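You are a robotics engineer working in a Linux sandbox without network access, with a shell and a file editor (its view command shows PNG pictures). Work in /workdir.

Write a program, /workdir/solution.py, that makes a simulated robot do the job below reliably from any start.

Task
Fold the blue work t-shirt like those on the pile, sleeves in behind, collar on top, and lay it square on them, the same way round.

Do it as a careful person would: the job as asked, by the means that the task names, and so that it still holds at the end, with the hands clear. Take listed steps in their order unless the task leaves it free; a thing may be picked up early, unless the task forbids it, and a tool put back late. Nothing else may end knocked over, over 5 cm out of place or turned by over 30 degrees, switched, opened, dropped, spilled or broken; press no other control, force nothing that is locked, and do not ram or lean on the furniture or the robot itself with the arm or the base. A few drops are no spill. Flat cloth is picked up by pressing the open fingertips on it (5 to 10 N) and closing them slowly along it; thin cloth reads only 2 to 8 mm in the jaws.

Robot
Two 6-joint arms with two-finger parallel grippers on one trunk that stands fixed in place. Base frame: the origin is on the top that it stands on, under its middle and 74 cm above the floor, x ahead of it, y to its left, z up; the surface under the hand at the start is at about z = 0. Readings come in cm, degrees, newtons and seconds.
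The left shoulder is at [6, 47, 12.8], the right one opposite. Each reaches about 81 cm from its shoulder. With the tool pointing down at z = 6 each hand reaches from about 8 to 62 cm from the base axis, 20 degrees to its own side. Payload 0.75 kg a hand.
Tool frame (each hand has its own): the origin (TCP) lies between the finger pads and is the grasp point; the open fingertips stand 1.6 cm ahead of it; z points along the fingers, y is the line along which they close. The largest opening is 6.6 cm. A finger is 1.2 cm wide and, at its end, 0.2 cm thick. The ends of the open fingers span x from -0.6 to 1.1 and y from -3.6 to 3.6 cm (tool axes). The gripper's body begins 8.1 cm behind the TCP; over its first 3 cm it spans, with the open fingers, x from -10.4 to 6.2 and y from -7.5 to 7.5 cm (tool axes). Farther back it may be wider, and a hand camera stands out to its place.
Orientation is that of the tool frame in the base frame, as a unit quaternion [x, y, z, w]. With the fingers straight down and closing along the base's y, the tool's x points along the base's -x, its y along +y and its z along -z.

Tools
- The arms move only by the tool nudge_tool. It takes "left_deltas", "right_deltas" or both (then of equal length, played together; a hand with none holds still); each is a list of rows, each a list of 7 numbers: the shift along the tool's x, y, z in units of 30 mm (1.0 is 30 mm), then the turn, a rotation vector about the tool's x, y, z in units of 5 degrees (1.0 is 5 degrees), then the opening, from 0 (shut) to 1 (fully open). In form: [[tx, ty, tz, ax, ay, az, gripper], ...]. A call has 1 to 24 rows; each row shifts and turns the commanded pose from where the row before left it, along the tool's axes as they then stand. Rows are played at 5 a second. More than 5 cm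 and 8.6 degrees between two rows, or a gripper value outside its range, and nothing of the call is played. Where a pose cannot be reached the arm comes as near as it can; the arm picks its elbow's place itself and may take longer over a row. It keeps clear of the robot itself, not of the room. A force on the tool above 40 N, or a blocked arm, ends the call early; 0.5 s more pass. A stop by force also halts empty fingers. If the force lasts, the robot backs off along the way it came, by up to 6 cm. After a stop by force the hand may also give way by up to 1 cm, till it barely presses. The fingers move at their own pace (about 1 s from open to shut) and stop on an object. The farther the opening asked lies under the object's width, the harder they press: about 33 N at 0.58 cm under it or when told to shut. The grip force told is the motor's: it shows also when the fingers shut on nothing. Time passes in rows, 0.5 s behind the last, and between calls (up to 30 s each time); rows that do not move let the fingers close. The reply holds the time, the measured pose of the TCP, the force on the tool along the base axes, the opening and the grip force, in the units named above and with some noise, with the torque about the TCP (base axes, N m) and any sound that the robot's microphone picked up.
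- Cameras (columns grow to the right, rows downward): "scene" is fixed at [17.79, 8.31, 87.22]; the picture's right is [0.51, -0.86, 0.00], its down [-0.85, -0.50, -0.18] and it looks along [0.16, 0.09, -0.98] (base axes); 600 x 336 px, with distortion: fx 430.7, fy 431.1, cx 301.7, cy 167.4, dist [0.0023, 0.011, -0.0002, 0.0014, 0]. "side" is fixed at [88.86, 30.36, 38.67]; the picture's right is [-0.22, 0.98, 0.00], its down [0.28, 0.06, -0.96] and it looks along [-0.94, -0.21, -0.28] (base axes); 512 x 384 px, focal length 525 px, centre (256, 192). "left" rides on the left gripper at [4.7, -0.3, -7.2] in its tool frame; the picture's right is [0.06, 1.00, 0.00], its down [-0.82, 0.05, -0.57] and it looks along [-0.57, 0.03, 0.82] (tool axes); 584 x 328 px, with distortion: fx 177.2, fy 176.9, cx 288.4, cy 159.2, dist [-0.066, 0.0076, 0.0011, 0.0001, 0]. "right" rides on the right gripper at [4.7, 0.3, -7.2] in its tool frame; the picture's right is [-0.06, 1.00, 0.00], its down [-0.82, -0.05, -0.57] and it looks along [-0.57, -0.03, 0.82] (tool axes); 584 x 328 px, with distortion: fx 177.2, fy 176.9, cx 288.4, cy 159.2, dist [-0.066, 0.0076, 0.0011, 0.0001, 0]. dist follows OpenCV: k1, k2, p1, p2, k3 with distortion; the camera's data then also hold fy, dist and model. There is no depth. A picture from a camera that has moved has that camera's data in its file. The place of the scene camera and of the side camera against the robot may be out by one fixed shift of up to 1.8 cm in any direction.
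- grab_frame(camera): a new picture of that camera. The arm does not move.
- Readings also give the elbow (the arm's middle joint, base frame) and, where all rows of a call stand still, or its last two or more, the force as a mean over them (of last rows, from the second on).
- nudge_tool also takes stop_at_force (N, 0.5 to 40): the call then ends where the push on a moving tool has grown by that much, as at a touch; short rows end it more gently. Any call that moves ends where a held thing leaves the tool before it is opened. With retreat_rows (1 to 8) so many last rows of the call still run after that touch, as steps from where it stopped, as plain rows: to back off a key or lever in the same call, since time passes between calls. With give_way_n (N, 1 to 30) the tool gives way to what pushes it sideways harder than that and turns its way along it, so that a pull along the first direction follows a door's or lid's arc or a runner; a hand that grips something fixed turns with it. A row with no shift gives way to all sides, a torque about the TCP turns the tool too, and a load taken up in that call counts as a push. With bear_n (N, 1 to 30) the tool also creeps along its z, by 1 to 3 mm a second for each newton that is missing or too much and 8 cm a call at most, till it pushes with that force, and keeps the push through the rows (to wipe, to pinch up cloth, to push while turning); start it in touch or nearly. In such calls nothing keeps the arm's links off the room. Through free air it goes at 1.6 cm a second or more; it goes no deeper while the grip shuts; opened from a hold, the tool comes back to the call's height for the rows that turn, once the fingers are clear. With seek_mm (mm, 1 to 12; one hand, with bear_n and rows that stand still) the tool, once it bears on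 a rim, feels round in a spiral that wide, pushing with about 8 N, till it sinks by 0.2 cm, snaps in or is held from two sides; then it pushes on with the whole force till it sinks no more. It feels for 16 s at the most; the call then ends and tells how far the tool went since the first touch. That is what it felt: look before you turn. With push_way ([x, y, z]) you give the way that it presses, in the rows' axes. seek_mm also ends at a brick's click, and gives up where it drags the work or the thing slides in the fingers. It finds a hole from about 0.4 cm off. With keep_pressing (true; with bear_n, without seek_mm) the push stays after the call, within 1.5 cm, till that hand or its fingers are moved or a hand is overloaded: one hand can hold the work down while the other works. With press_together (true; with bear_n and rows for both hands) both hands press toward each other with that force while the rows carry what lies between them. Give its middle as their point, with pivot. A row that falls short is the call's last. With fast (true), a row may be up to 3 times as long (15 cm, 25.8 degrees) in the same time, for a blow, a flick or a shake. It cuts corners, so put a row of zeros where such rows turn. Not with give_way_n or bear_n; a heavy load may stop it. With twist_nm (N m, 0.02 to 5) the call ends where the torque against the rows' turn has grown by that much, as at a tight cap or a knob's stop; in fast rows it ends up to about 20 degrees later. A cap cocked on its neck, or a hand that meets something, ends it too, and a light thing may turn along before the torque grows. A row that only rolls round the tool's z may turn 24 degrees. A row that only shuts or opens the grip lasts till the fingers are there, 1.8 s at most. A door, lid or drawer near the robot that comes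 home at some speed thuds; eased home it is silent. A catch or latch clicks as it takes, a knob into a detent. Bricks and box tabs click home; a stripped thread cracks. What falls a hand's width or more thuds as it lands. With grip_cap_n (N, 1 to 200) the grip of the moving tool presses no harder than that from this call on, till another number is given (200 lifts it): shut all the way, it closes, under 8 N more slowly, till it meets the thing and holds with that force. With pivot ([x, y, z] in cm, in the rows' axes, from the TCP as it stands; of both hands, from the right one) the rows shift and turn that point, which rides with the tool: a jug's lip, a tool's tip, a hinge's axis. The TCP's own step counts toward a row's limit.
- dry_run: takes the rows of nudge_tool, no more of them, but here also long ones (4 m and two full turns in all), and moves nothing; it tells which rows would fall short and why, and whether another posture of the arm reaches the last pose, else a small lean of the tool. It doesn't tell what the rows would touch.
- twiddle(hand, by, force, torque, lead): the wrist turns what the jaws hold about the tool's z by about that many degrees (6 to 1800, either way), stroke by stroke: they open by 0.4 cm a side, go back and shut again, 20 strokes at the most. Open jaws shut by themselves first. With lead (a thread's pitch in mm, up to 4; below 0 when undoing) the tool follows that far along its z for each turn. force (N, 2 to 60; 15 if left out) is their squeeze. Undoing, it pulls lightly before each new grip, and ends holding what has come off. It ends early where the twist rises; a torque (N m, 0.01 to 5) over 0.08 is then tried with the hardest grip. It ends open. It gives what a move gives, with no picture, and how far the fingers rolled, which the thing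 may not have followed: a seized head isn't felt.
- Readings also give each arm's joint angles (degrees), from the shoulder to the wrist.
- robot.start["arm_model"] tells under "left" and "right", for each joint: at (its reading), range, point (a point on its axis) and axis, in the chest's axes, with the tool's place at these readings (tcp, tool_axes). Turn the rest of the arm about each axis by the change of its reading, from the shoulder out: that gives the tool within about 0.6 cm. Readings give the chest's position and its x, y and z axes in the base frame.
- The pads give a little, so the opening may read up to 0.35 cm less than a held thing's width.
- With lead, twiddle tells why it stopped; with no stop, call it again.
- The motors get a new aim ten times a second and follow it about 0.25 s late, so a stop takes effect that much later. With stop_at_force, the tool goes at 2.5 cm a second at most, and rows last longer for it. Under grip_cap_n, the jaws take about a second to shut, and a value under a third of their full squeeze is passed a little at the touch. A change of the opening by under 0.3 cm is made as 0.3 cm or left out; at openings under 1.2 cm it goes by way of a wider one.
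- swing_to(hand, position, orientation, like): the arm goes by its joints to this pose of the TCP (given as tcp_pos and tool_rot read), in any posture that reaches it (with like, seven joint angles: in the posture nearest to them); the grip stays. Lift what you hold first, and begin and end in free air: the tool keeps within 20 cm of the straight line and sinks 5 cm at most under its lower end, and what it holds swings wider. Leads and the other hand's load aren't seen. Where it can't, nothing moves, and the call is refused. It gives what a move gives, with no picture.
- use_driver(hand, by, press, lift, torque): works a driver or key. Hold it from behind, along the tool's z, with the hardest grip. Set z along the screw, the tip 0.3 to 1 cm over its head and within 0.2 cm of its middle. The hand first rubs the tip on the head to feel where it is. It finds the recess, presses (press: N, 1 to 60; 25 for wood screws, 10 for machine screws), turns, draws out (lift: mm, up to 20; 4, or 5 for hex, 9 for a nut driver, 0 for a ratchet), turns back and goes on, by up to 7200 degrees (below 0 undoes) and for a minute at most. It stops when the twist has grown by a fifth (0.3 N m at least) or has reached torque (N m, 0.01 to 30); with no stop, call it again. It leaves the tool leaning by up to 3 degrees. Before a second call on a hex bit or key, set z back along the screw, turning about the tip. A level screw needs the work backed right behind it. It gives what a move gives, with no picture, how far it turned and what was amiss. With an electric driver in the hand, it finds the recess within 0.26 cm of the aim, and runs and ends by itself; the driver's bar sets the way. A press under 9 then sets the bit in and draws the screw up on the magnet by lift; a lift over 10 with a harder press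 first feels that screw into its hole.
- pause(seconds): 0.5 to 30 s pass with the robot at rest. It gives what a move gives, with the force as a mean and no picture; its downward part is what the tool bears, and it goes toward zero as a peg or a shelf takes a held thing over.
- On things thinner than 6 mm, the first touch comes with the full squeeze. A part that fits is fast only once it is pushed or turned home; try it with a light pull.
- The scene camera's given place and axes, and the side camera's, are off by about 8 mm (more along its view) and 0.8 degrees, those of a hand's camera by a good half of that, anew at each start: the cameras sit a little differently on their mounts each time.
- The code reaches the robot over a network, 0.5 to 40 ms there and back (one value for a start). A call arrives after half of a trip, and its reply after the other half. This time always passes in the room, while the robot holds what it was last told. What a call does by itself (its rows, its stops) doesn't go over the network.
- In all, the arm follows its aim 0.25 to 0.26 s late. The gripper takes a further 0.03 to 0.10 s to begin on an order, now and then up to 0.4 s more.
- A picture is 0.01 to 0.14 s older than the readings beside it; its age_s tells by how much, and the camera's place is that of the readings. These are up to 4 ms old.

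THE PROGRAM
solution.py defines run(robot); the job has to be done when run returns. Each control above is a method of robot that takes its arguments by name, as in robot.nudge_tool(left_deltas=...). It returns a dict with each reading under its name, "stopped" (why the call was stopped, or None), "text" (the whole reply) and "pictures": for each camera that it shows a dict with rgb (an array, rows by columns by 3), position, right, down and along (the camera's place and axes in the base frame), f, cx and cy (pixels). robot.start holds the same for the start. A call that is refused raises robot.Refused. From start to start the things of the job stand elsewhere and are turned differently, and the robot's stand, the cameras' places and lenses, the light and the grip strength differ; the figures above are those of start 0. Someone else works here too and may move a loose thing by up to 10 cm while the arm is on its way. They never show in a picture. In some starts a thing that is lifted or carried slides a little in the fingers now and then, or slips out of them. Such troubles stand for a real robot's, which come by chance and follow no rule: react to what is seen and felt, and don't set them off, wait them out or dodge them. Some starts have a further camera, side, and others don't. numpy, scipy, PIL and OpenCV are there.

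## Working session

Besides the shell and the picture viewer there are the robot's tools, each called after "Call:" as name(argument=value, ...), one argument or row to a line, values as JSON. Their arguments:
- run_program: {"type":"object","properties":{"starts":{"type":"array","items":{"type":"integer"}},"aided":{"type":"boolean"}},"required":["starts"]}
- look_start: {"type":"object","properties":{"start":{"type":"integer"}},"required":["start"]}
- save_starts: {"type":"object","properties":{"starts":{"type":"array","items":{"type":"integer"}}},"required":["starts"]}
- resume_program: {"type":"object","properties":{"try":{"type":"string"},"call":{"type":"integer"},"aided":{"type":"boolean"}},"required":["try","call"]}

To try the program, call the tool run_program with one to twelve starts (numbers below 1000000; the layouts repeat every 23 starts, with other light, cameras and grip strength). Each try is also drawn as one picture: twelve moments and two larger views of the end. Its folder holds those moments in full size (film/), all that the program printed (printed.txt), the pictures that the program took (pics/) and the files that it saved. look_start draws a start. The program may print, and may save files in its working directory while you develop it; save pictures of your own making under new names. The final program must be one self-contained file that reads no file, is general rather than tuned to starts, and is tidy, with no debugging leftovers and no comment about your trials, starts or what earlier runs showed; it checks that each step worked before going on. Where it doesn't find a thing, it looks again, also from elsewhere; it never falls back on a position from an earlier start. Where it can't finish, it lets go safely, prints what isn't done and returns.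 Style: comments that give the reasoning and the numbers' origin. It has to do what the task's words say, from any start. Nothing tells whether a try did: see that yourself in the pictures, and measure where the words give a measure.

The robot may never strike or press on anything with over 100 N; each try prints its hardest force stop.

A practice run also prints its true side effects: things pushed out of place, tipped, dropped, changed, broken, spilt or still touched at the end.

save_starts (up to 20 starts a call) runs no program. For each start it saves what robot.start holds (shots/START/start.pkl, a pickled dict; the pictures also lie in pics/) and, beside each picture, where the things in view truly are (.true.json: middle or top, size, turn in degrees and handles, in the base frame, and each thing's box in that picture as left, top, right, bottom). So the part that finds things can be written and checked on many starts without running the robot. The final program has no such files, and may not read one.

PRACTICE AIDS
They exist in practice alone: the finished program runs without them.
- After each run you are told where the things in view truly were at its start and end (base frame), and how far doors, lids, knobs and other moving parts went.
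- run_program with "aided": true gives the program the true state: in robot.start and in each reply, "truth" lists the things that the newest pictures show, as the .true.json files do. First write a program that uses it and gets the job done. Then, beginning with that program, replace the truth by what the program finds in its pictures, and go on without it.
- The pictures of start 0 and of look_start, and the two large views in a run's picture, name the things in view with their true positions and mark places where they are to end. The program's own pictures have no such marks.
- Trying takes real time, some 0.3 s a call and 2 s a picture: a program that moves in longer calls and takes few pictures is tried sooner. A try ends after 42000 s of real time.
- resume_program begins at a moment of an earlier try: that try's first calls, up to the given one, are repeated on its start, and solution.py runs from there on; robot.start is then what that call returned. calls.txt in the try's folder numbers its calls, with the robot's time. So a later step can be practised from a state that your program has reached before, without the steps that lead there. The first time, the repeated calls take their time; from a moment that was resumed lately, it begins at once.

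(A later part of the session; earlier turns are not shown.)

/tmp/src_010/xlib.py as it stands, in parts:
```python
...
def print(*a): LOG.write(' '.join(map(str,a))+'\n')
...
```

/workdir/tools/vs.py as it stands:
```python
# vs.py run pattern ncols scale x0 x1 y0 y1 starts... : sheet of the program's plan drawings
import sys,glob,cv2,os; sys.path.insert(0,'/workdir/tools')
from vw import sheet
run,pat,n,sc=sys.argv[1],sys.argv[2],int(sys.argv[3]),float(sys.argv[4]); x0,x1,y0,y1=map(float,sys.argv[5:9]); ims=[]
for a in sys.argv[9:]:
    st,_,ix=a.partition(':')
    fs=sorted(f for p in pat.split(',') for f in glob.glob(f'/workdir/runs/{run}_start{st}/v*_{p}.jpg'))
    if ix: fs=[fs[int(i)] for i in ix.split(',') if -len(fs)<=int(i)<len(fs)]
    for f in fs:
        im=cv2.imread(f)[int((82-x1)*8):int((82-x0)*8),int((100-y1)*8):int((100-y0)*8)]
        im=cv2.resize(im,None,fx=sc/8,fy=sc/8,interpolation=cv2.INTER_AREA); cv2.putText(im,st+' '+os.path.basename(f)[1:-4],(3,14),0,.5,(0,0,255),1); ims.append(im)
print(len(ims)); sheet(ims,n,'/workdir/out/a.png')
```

View /workdir/out/b.png

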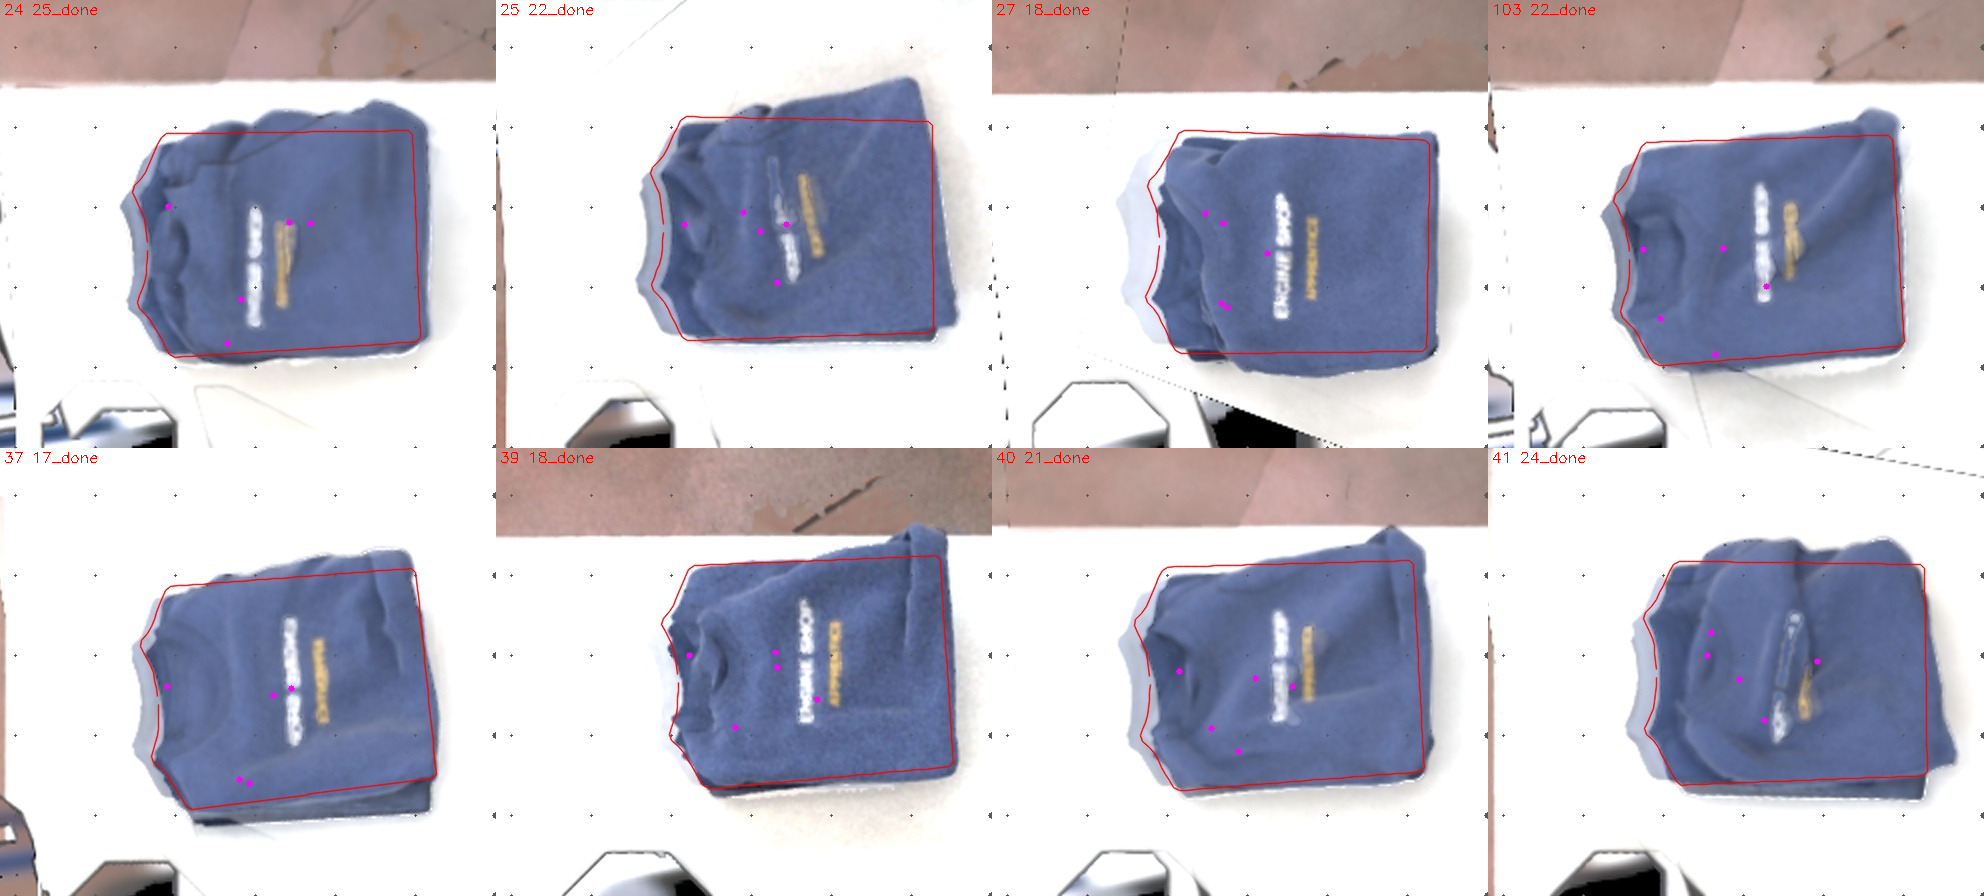

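View /workdir/out/a.png

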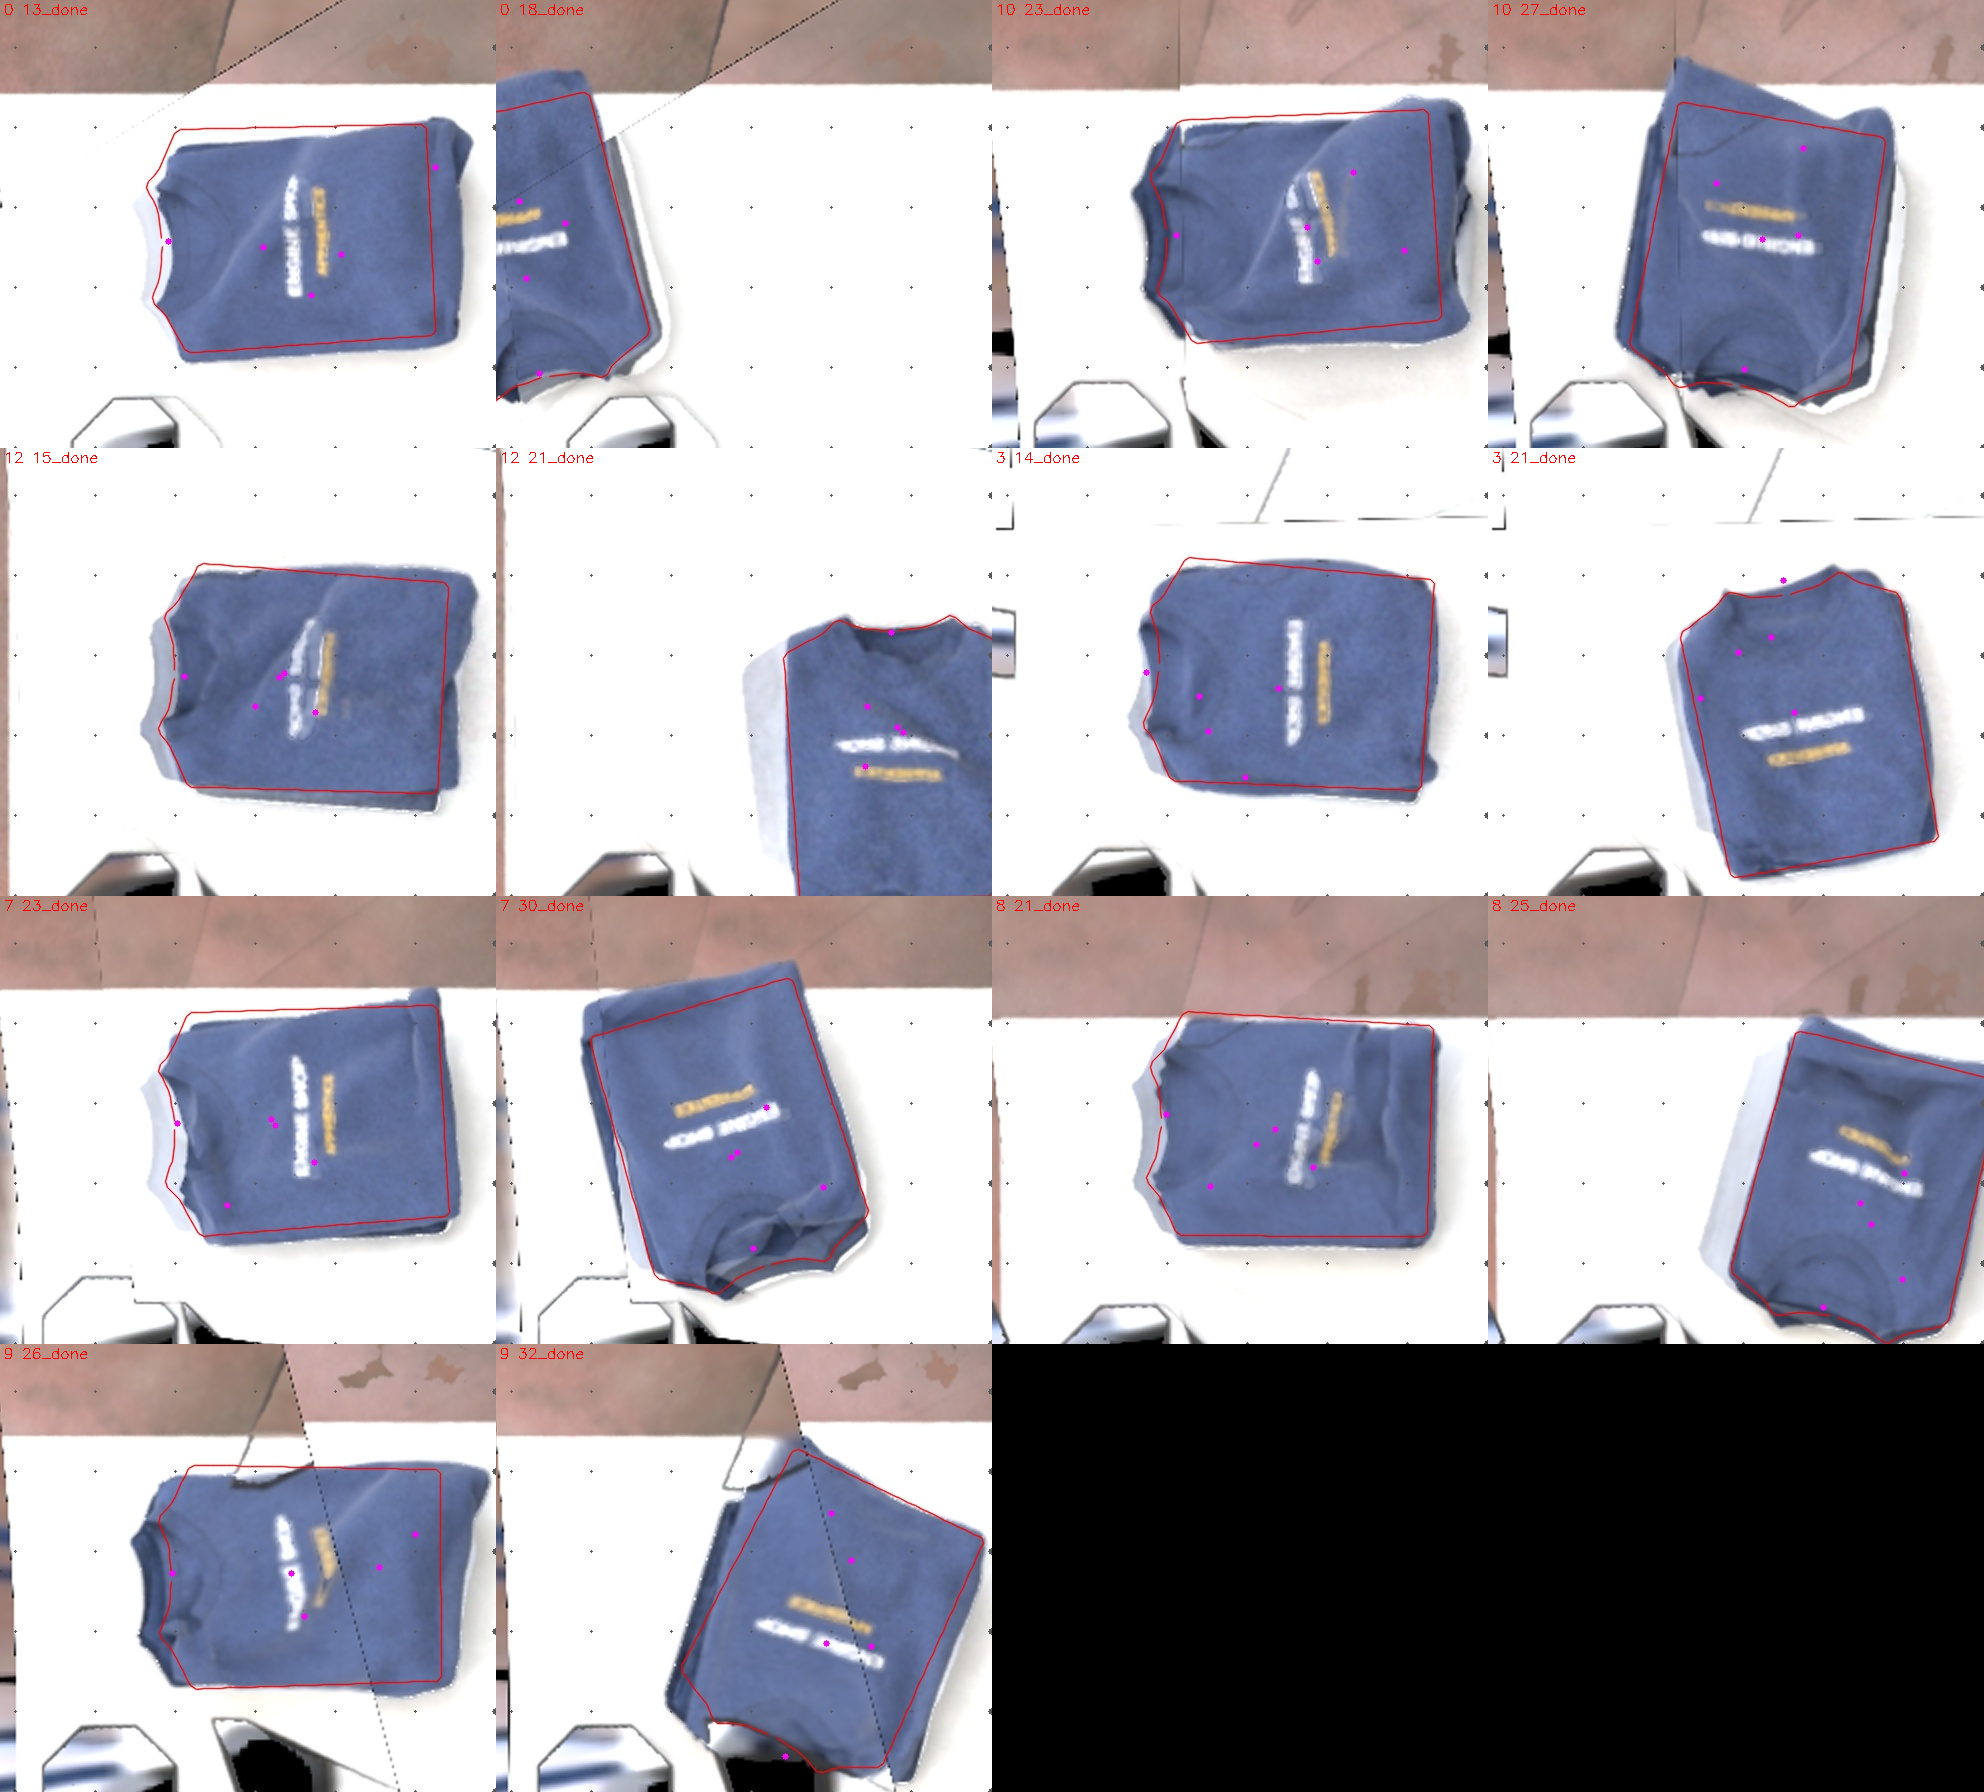

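```bash
cd /workdir && python3 tools/vs.py 023 doubled 4 6.5 0 75 -62 14 24:0 25:0 27:0 103:0 37:0 39:0 40:0 41:0; cp out/a.png out/b.png; python3 tools/lk.py 023 above,reverse side 6 330 0,0,1,1 24 25 27 103 37 39 40 41; cat tools/hm.py; python3 tools/hm.py 023 24 25 27 103 37 39 40 41 | cut -c1-250
```

```text
8
16
# hm.py run starts: true corners in the frame of the true shirt at each tagged look
import sys,pickle,numpy as np,re
sys.path.insert(0,'/workdir/src')
from sight import local,wrap,angle
for st in sys.argv[2:]:
    L=pickle.load(open(f'/workdir/runs/{sys.argv[1]}_start{st}/looks.pkl','rb'))
    log=open(f'/workdir/runs/{sys.argv[1]}_start{st}/log.txt').read()
    for i,l in enumerate(L):
        if l['tag'] in('ready','done','tuck') and 'tee' in l['truth']:
            te=l['truth']['tee']; sd=l['side']; m=np.array([1,sd])
            if l['tag']=='ready': pose=np.array(eval(re.search(r"# %d ready \{'pose': (\[[^]]*\])"%i,log)[1])); nk=np.array(eval(re.search(r"# %d ready .*'neck': (\[[^]]*\])"%i,log)[1]))
            elif l['tag']=='tuck': pose=None
            else: pose=nk
            if pose is None: continue
            f=lambda q:np.round(local(pose,np.array(q)[:2]*m)*[1,-1],1).tolist()+[q[2]]
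            print(st,l['tag'],'neck',f(te['neck']),'own',[f(q) for q in te['own_corners']],'top',te['top_z'])
            if l['tag']=='done': break
24 ready neck [1.7, 1.0, 0.2] own [[-19.6, 13.4, 0.8], [20.2, 13.8, 0.2], [29.1, 10.1, -1.8], [-14.0, 11.9, 0.3]] top 4.2
24 done neck [4.8, 4.6, 6.1] own [[-7.1, 13.5, 6.4], [2.4, 22.3, 6.9], [2.5, 19.7, 6.0], [-12.5, 11.7, 8.4]] top 11.7
25 ready neck [0.7, 2.4, 0.2] own [[26.3, 11.1, 0.9], [-19.6, 17.1, 0.2], [-22.5, 17.6, 0.1], [25.3, 11.8, 0.7]] top 3.4
25 done neck [0.4, 4.5, 6.1] own [[1.7, 11.8, 6.3], [-7.0, 16.0, 7.0], [0.1, 17.2, 6.5], [-0.7, 14.0, 6.0]] top 11.9
27 ready neck [0.6, 1.2, 0.2] own [[-23.2, 12.0, 0.3], [20.5, 8.1, 0.2], [30.7, 16.2, -6.9], [-19.8, 10.5, 0.4]] top 3.8
27 done neck [3.5, 7.4, 6.5] own [[-7.6, 10.0, 7.9], [2.4, 9.7, 7.0], [-1.1, 15.3, 6.7], [-8.1, 10.8, 6.5]] top 10.9
103 ready neck [0.5, 2.0, 0.2] own [[-19.9, 4.8, 0.2], [25.2, 11.3, 0.2], [32.6, 17.1, -4.3], [-16.2, 12.4, 0.6]] top 3.4
103 done neck [0.5, 3.2, 6.0] own [[-8.2, 5.0, 6.2], [0.1, 13.2, 6.3], [-4.8, 18.4, 6.0], [-13.0, 11.7, 6.7]] top 11.5
37 ready neck [0.5, 1.7, 0.2] own [[28.0, 13.8, 0.2], [-13.6, 11.8, 0.1], [-11.9, 12.6, 2.2], [30.8, 16.6, 0.1]] top 3.6
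37 done neck [1.4, 3.0, 6.1] own [[-1.2, 16.1, 7.3], [-11.1, 10.7, 6.8], [-11.8, 11.9, 8.8], [-0.6, 18.4, 6.6]] top 13.1
39 ready neck [0.5, 2.0, 0.2] own [[-22.8, 12.1, 1.1], [23.9, 12.8, 0.2], [31.6, 16.5, -5.3], [-23.3, 12.7, 0.3]] top 3.3
39 done neck [2.6, 3.2, 6.2] own [[-6.8, 8.3, 6.2], [2.3, 14.0, 6.4], [-4.0, 18.8, 6.0], [0.5, 14.1, 6.3]] top 11.7
40 ready neck [0.2, 1.9, 0.2] own [[-21.0, 10.0, 0.9], [25.3, 12.3, 0.2], [32.6, 16.1, -4.7], [-16.9, 12.2, 0.5]] top 3.8
40 done neck [0.8, 4.9, 6.1] own [[-6.4, 8.7, 6.4], [-0.4, 14.3, 7.8], [-1.6, 19.0, 6.0], [-9.5, 11.8, 6.6]] top 11.4
41 ready neck [0.6, 1.5, 0.2] own [[20.5, 10.5, 0.2], [-21.2, 19.1, 0.1], [-26.0, 17.8, 0.1], [20.9, 12.7, 1.1]] top 3.6
41 done neck [1.8, 8.2, 6.0] own [[4.6, 8.6, 6.0], [-6.4, 15.2, 7.3], [-1.3, 12.1, 6.0], [0.9, 21.9, 6.0]] top 12.7
```

View /workdir/out/b.png

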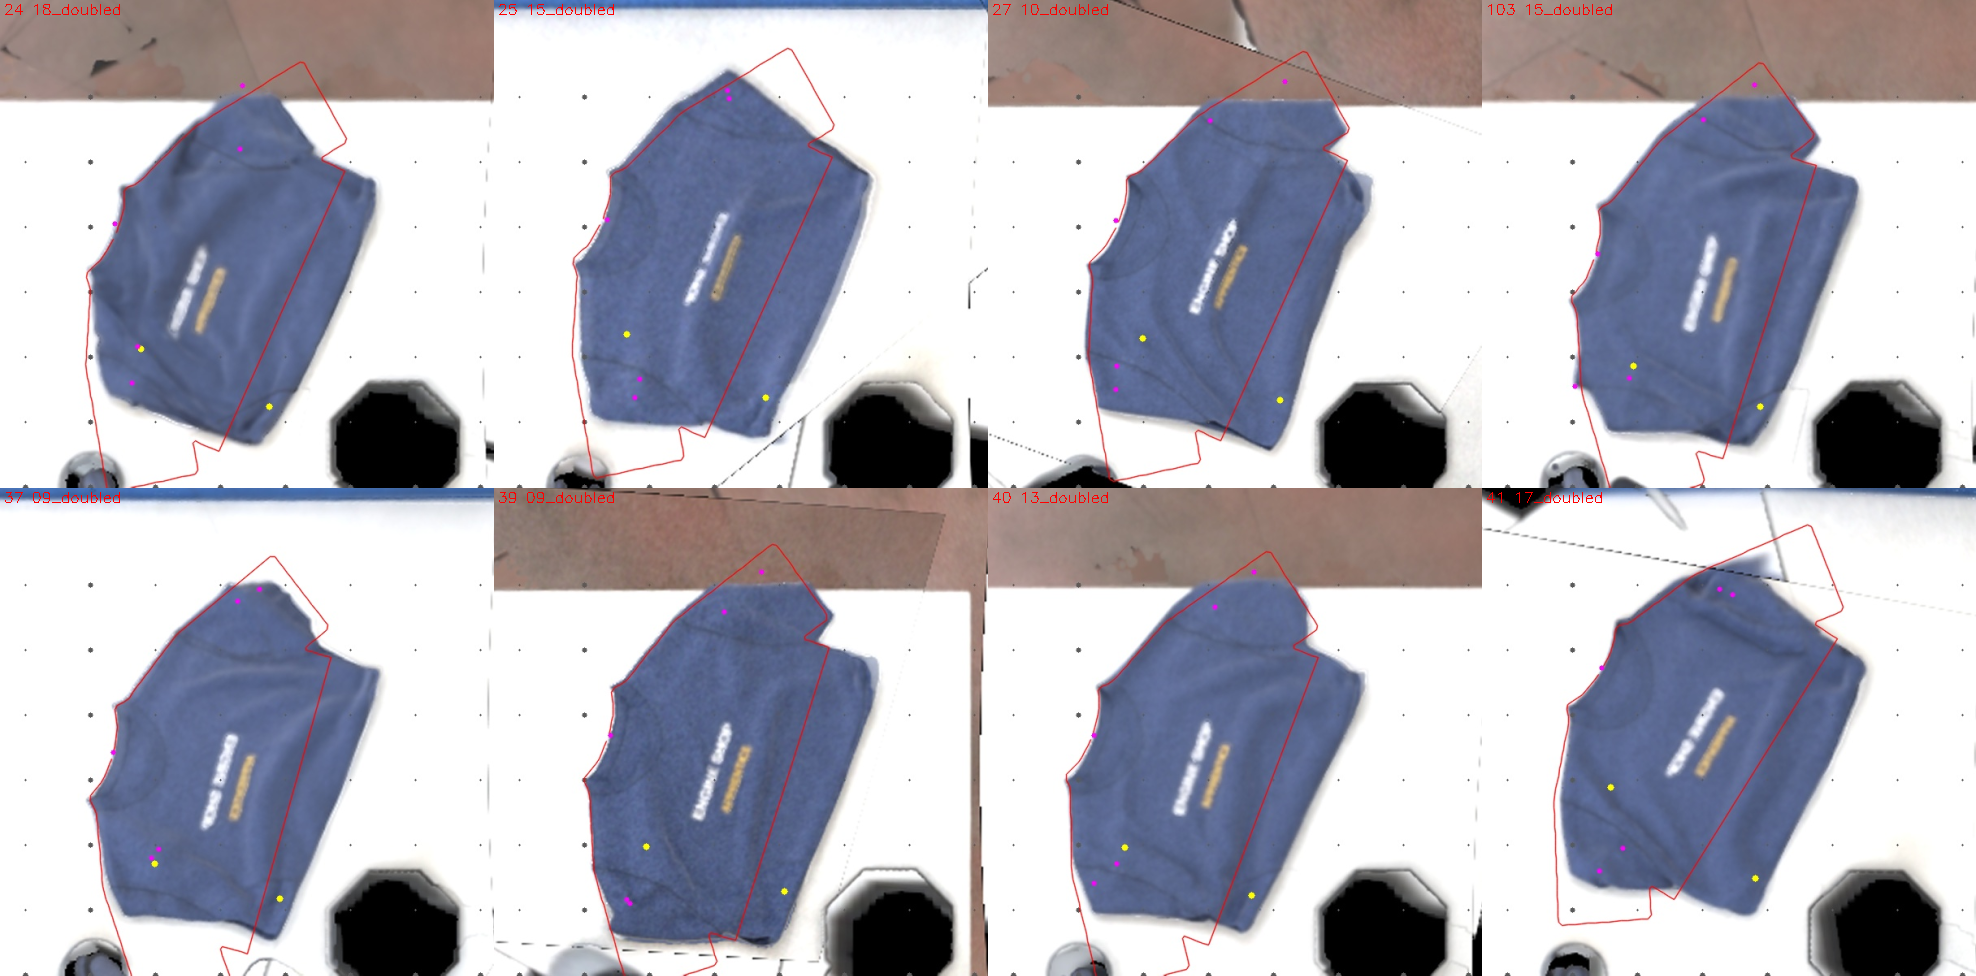

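```bash
cd /workdir && cat tools/hg.py; python3 tools/hg.py 023 hang 24 25 27 103 37 39 40 41 | cut -c1-250; for s in 39 40 37; do grep -n -A6 " tuck " runs/023_start$s/log.txt | cut -c1-260; grep -B4 " tuck " runs/023_start$s/log.txt | grep -E "truth|laid" | cut -c1-330; done
```

```text
# hg.py run tag starts: true corners relative to the rod between the hands (along, across, down)
import sys,pickle,numpy as np,re
sys.path.insert(0,'/workdir/src')
from sight import local,wrap,angle
for st in sys.argv[3:]:
    L=pickle.load(open(f'/workdir/runs/{sys.argv[1]}_start{st}/looks.pkl','rb'))
    for i,l in enumerate(L):
        if l['tag']==sys.argv[2] and 'tee' in l['truth']:
            te=l['truth']['tee']; m=np.array([1,l['side']]); p,n=l['pose']['P'],l['pose']['N']
            d=p[:2]-n[:2]; d=d*np.sign(d[0]) if sys.argv[2]=='hang' else d
            pose=np.r_[(p[:2]+n[:2])/2,angle(d)]
            f=lambda q:np.round([*local(pose,np.array(q)[:2]*m),p[2]-q[2]],1).tolist()
            print(st,'span',round(np.linalg.norm(d),1),'neck',f(te['neck']),'own',[f(q) for q in te['own_corners']],'mid',f(te['centre']))
24 span 42.9 neck [2.9, -0.6, 37.5] own [[-19.9, -1.8, 29.1], [20.7, -2.7, 27.2], [25.3, 4.3, 26.9], [-14.4, 0.2, 27.2]] mid [0.7, 1.1, 17.6]
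25 span 43.0 neck [4.4, 1.4, 36.4] own [[27.9, 0.3, 27.4], [-17.8, -5.6, 29.2], [-21.3, -2.9, 27.7], [26.6, 0.9, 25.1]] mid [3.0, 0.5, 16.5]
27 span 42.9 neck [3.9, 1.2, 35.5] own [[-21.2, -4.4, 29.6], [22.7, -1.3, 29.8], [25.7, 3.8, 22.9], [-17.2, -1.3, 27.9]] mid [2.3, 1.0, 16.9]
103 span 41.5 neck [-1.9, 1.1, 34.0] own [[-18.3, -7.5, 33.2], [23.0, -0.5, 30.2], [25.7, 4.6, 24.1], [-17.6, -0.6, 23.7]] mid [0.0, 1.0, 16.7]
37 span 41.4 neck [-1.8, 0.9, 33.9] own [[25.9, -1.6, 27.3], [-16.1, -7.7, 32.9], [-14.3, 0.7, 23.0], [26.9, 2.0, 24.0]] mid [0.9, 0.3, 15.9]
39 span 44.4 neck [1.9, -0.3, 34.2] own [[-20.8, -6.6, 31.0], [25.0, -1.1, 26.6], [26.6, -0.3, 22.4], [-23.6, -1.9, 26.7]] mid [0.9, 0.5, 15.5]
40 span 43.2 neck [-2.7, -0.1, 36.6] own [[-23.1, -2.3, 32.3], [22.7, -0.2, 29.5], [25.7, 3.8, 27.5], [-19.3, -0.8, 27.1]] mid [-0.8, 0.8, 17.9]
41 span 41.7 neck [8.8, 3.1, 38.0] own [[26.1, -0.6, 28.8], [-16.0, -3.2, 28.7], [-20.5, -1.7, 31.3], [26.1, 1.0, 24.0]] mid [4.5, 1.5, 17.9]
78:  # 7 tuck {} area 2994 dots [[11.0, 0.8], [53.3, -1.7]]
79-t=124.7 w=2381 n=18 P[11.0, 0.8, 1.0, -3.4] t0 e[0.3, -0.4, 1.0] F[0.0, -2.0, 12.0] o0.62 N[53.3, -1.7, 1.1, 1.9] t31 e[0.1, 0.2, 0.8] F[-8.0, -10.0, 5.0] o0.4
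80-t=129.1 w=2449 n=19 P[22.5, 11.6, 43.0, -22.8] t18 e[0.2, -0.5, -0.7] F[-0.0, 1.0, -9.0] o0.47 N[63.5, -5.6, 43.0, -17.6] t88 e[-0.2, -0.3, 0.0] F[-7.0, -4.0, -1.0] o0.4
81-  # truth {'centre': [44.0, 3.1, 27.5], 'own_corners': [[21.3, 5.0, 12.0], [65.6, -7.7, 16.4], [67.4, -7.6, 20.6], [20.5, 10.4, 16.3]], 'neck': [44.6, 2.0, 8.8], 'lies_open': 0.11, 'top_z': 44.7, 'corners': [[19.2, 7.8, 31.0], [65.3, -9.0, 21.3], [71.9, -1.
82-  # slabs 1 []
83-  # 8 hang
84-t=133.5 w=2525 n=19 P[7.1, -26.9, 3.0, -22.8] t47 e[0.7, 0.2, -0.2] F[1.0, 24.0, 5.0] o0.43 N[46.7, -43.6, 3.0, -17.6] t0 e[-0.0, 0.4, -0.3] F[13.0, 2.0, 2.0] o0.37
  # 7 laid {'hem': [33.45, 34.91, -3.36], 'top': [31.07, 36.79, 2.71], 'shares': [0.98, 1.0], 'ink': [-1.49, -16.54], 'near': [-22.2, -23.9]} area 2994 dots []
115:  # 11 tuck {} area 2942 dots [[12.0, -0.7], [53.2, 1.3]]
116-t=173.3 w=2822 n=19 P[12.0, -0.7, 1.0, 2.8] t0 e[0.2, -0.4, 1.3] F[-1.0, 4.0, 18.0] o0.65 N[53.2, 1.3, 1.1, 21.9] t31 e[0.1, 0.5, 1.3] F[-2.0, 0.0, 8.0] o0.47
117-t=177.2 w=2890 n=17 P[23.1, 11.4, 43.0, -22.8] t19 e[-0.1, -0.6, -1.2] F[2.0, -5.0, -5.0] o0.47 N[62.9, -5.4, 43.0, -3.8] t86 e[-0.0, 0.2, -0.1] F[4.0, 4.0, 6.0] o0.43
118-  # truth {'centre': [42.6, 4.0, 25.1], 'own_corners': [[20.8, 9.8, 10.7], [63.8, -6.0, 13.5], [68.2, -3.5, 15.5], [24.9, 9.7, 15.9]], 'neck': [40.5, 3.9, 6.4], 'lies_open': 0.09, 'top_z': 41.8, 'corners': [[17.9, 12.1, 15.4], [67.3, -6.0, 16.9], [70.0, 1.
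119-  # slabs 1 []
120-  # 12 hang
121-t=181.6 w=2990 n=19 P[7.7, -27.2, 3.0, -22.8] t48 e[0.9, 0.2, 0.7] F[1.0, 5.0, 10.0] o0.47 N[46.1, -43.3, 3.0, -3.8] t0 e[-0.2, 0.3, -0.5] F[14.0, 1.0, -2.0] o0.4
  # 11 laid {'hem': [29.55, 35.57, 2.83], 'top': [27.9, 37.04, 6.27], 'shares': [1.0, 1.0], 'ink': [-0.94, -16.5], 'near': [-21.1, -23.4]} area 2942 dots []
69:  # 7 tuck {} area 2773 dots [[11.3, -3.6], [50.6, -6.5]]
70-t=104.3 w=1573 n=19 P[11.3, -3.6, 1.0, -4.3] t0 e[0.6, -0.2, 1.3] F[-0.0, 8.0, 0.0] o1.02 N[50.6, -6.5, 1.1, -4.3] t10 e[0.3, 0.4, 0.8] F[16.0, 15.0, 4.0] o1.09
71-    >> ['stopped in row 16 (right hand): the held thing left the tool; the commanded pose is now the measured one']
72-t=105.5 w=1593 n=3 P[11.3, -3.6, 1.0, -4.3] t0 e[0.5, -0.4, 1.2] F[1.0, -1.0, 13.0] o0.41 N[50.6, -6.5, 1.1, -4.3] t10 e[0.2, 0.4, 0.8] F[14.0, 15.0, 6.0] o0.48
73-t=109.8 w=1671 n=19 P[23.9, 11.0, 43.0, -22.8] t20 e[0.4, 0.0, -0.5] F[-0.0, 3.0, -10.0] o0.37 N[62.1, -5.0, 43.0, -22.8] t85 e[-0.3, 0.1, 0.0] F[-11.0, -8.0, -6.0] o0.42
74-  # truth {'centre': [43.9, -2.9, 27.1], 'own_corners': [[66.3, 8.5, 15.7], [25.2, -2.1, 10.1], [30.1, -9.2, 20.0], [68.6, 5.6, 19.0]], 'neck': [41.7, -4.5, 9.1], 'lies_open': 0.11, 'top_z': 43.6, 'corners': [[69.0, -0.7, 18.6], [68.5, 7.9, 20.2], [22.7, -5
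75-  # slabs -1 []
  # 7 laid {'hem': [31.22, 30.44, -4.33], 'top': [28.1, 29.85, 5.71], 'shares': [1.0, 1.0], 'ink': [-0.35, -18.15], 'near': [-19.2, -19.8]} area 2773 dots []
```

View /workdir/out/a.png

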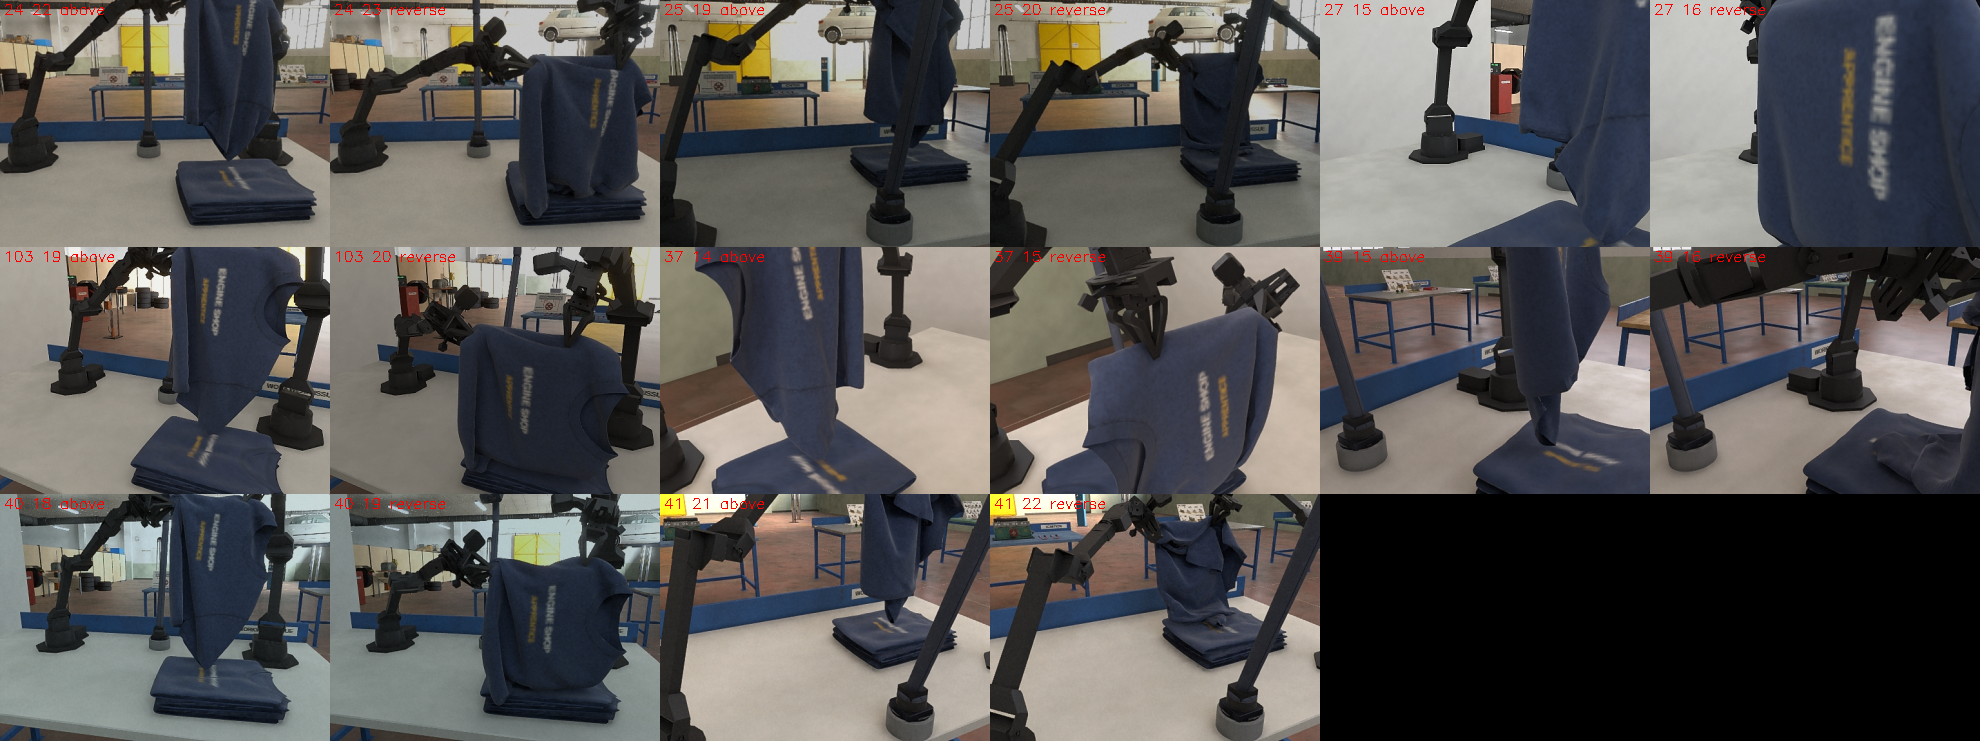

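```bash
cd /workdir && ls runs/013_*/v*_{strip,packet,done}.jpg runs/012_*/v*_{strip,packet,done}.jpg 2>/dev/null | tr '\n' ' '; python3 tools/vs.py 013 strip,packet,done 4 4.6 0 66 -52 52 $(ls runs | grep ^013 | sed 's/.*start//'); python3 -c "
import mujoco; print(mujoco.__version__)"; nproc; free -g | head -2
```

```text
runs/012_start9/v08_strip.jpg runs/013_start14/v09_strip.jpg runs/013_start14/v11_packet.jpg runs/013_start14/v17_done.jpg runs/013_start3/v09_strip.jpg runs/013_start3/v11_packet.jpg runs/013_start3/v17_done.jpg runs/013_start5/v09_strip.jpg runs/013_start5/v11_packet.jpg runs/013_start5/v15_done.jpg 9
3.10.0
2
               total        used        free      shared  buff/cache   available
Mem:               3           0           3           0           0           3
```

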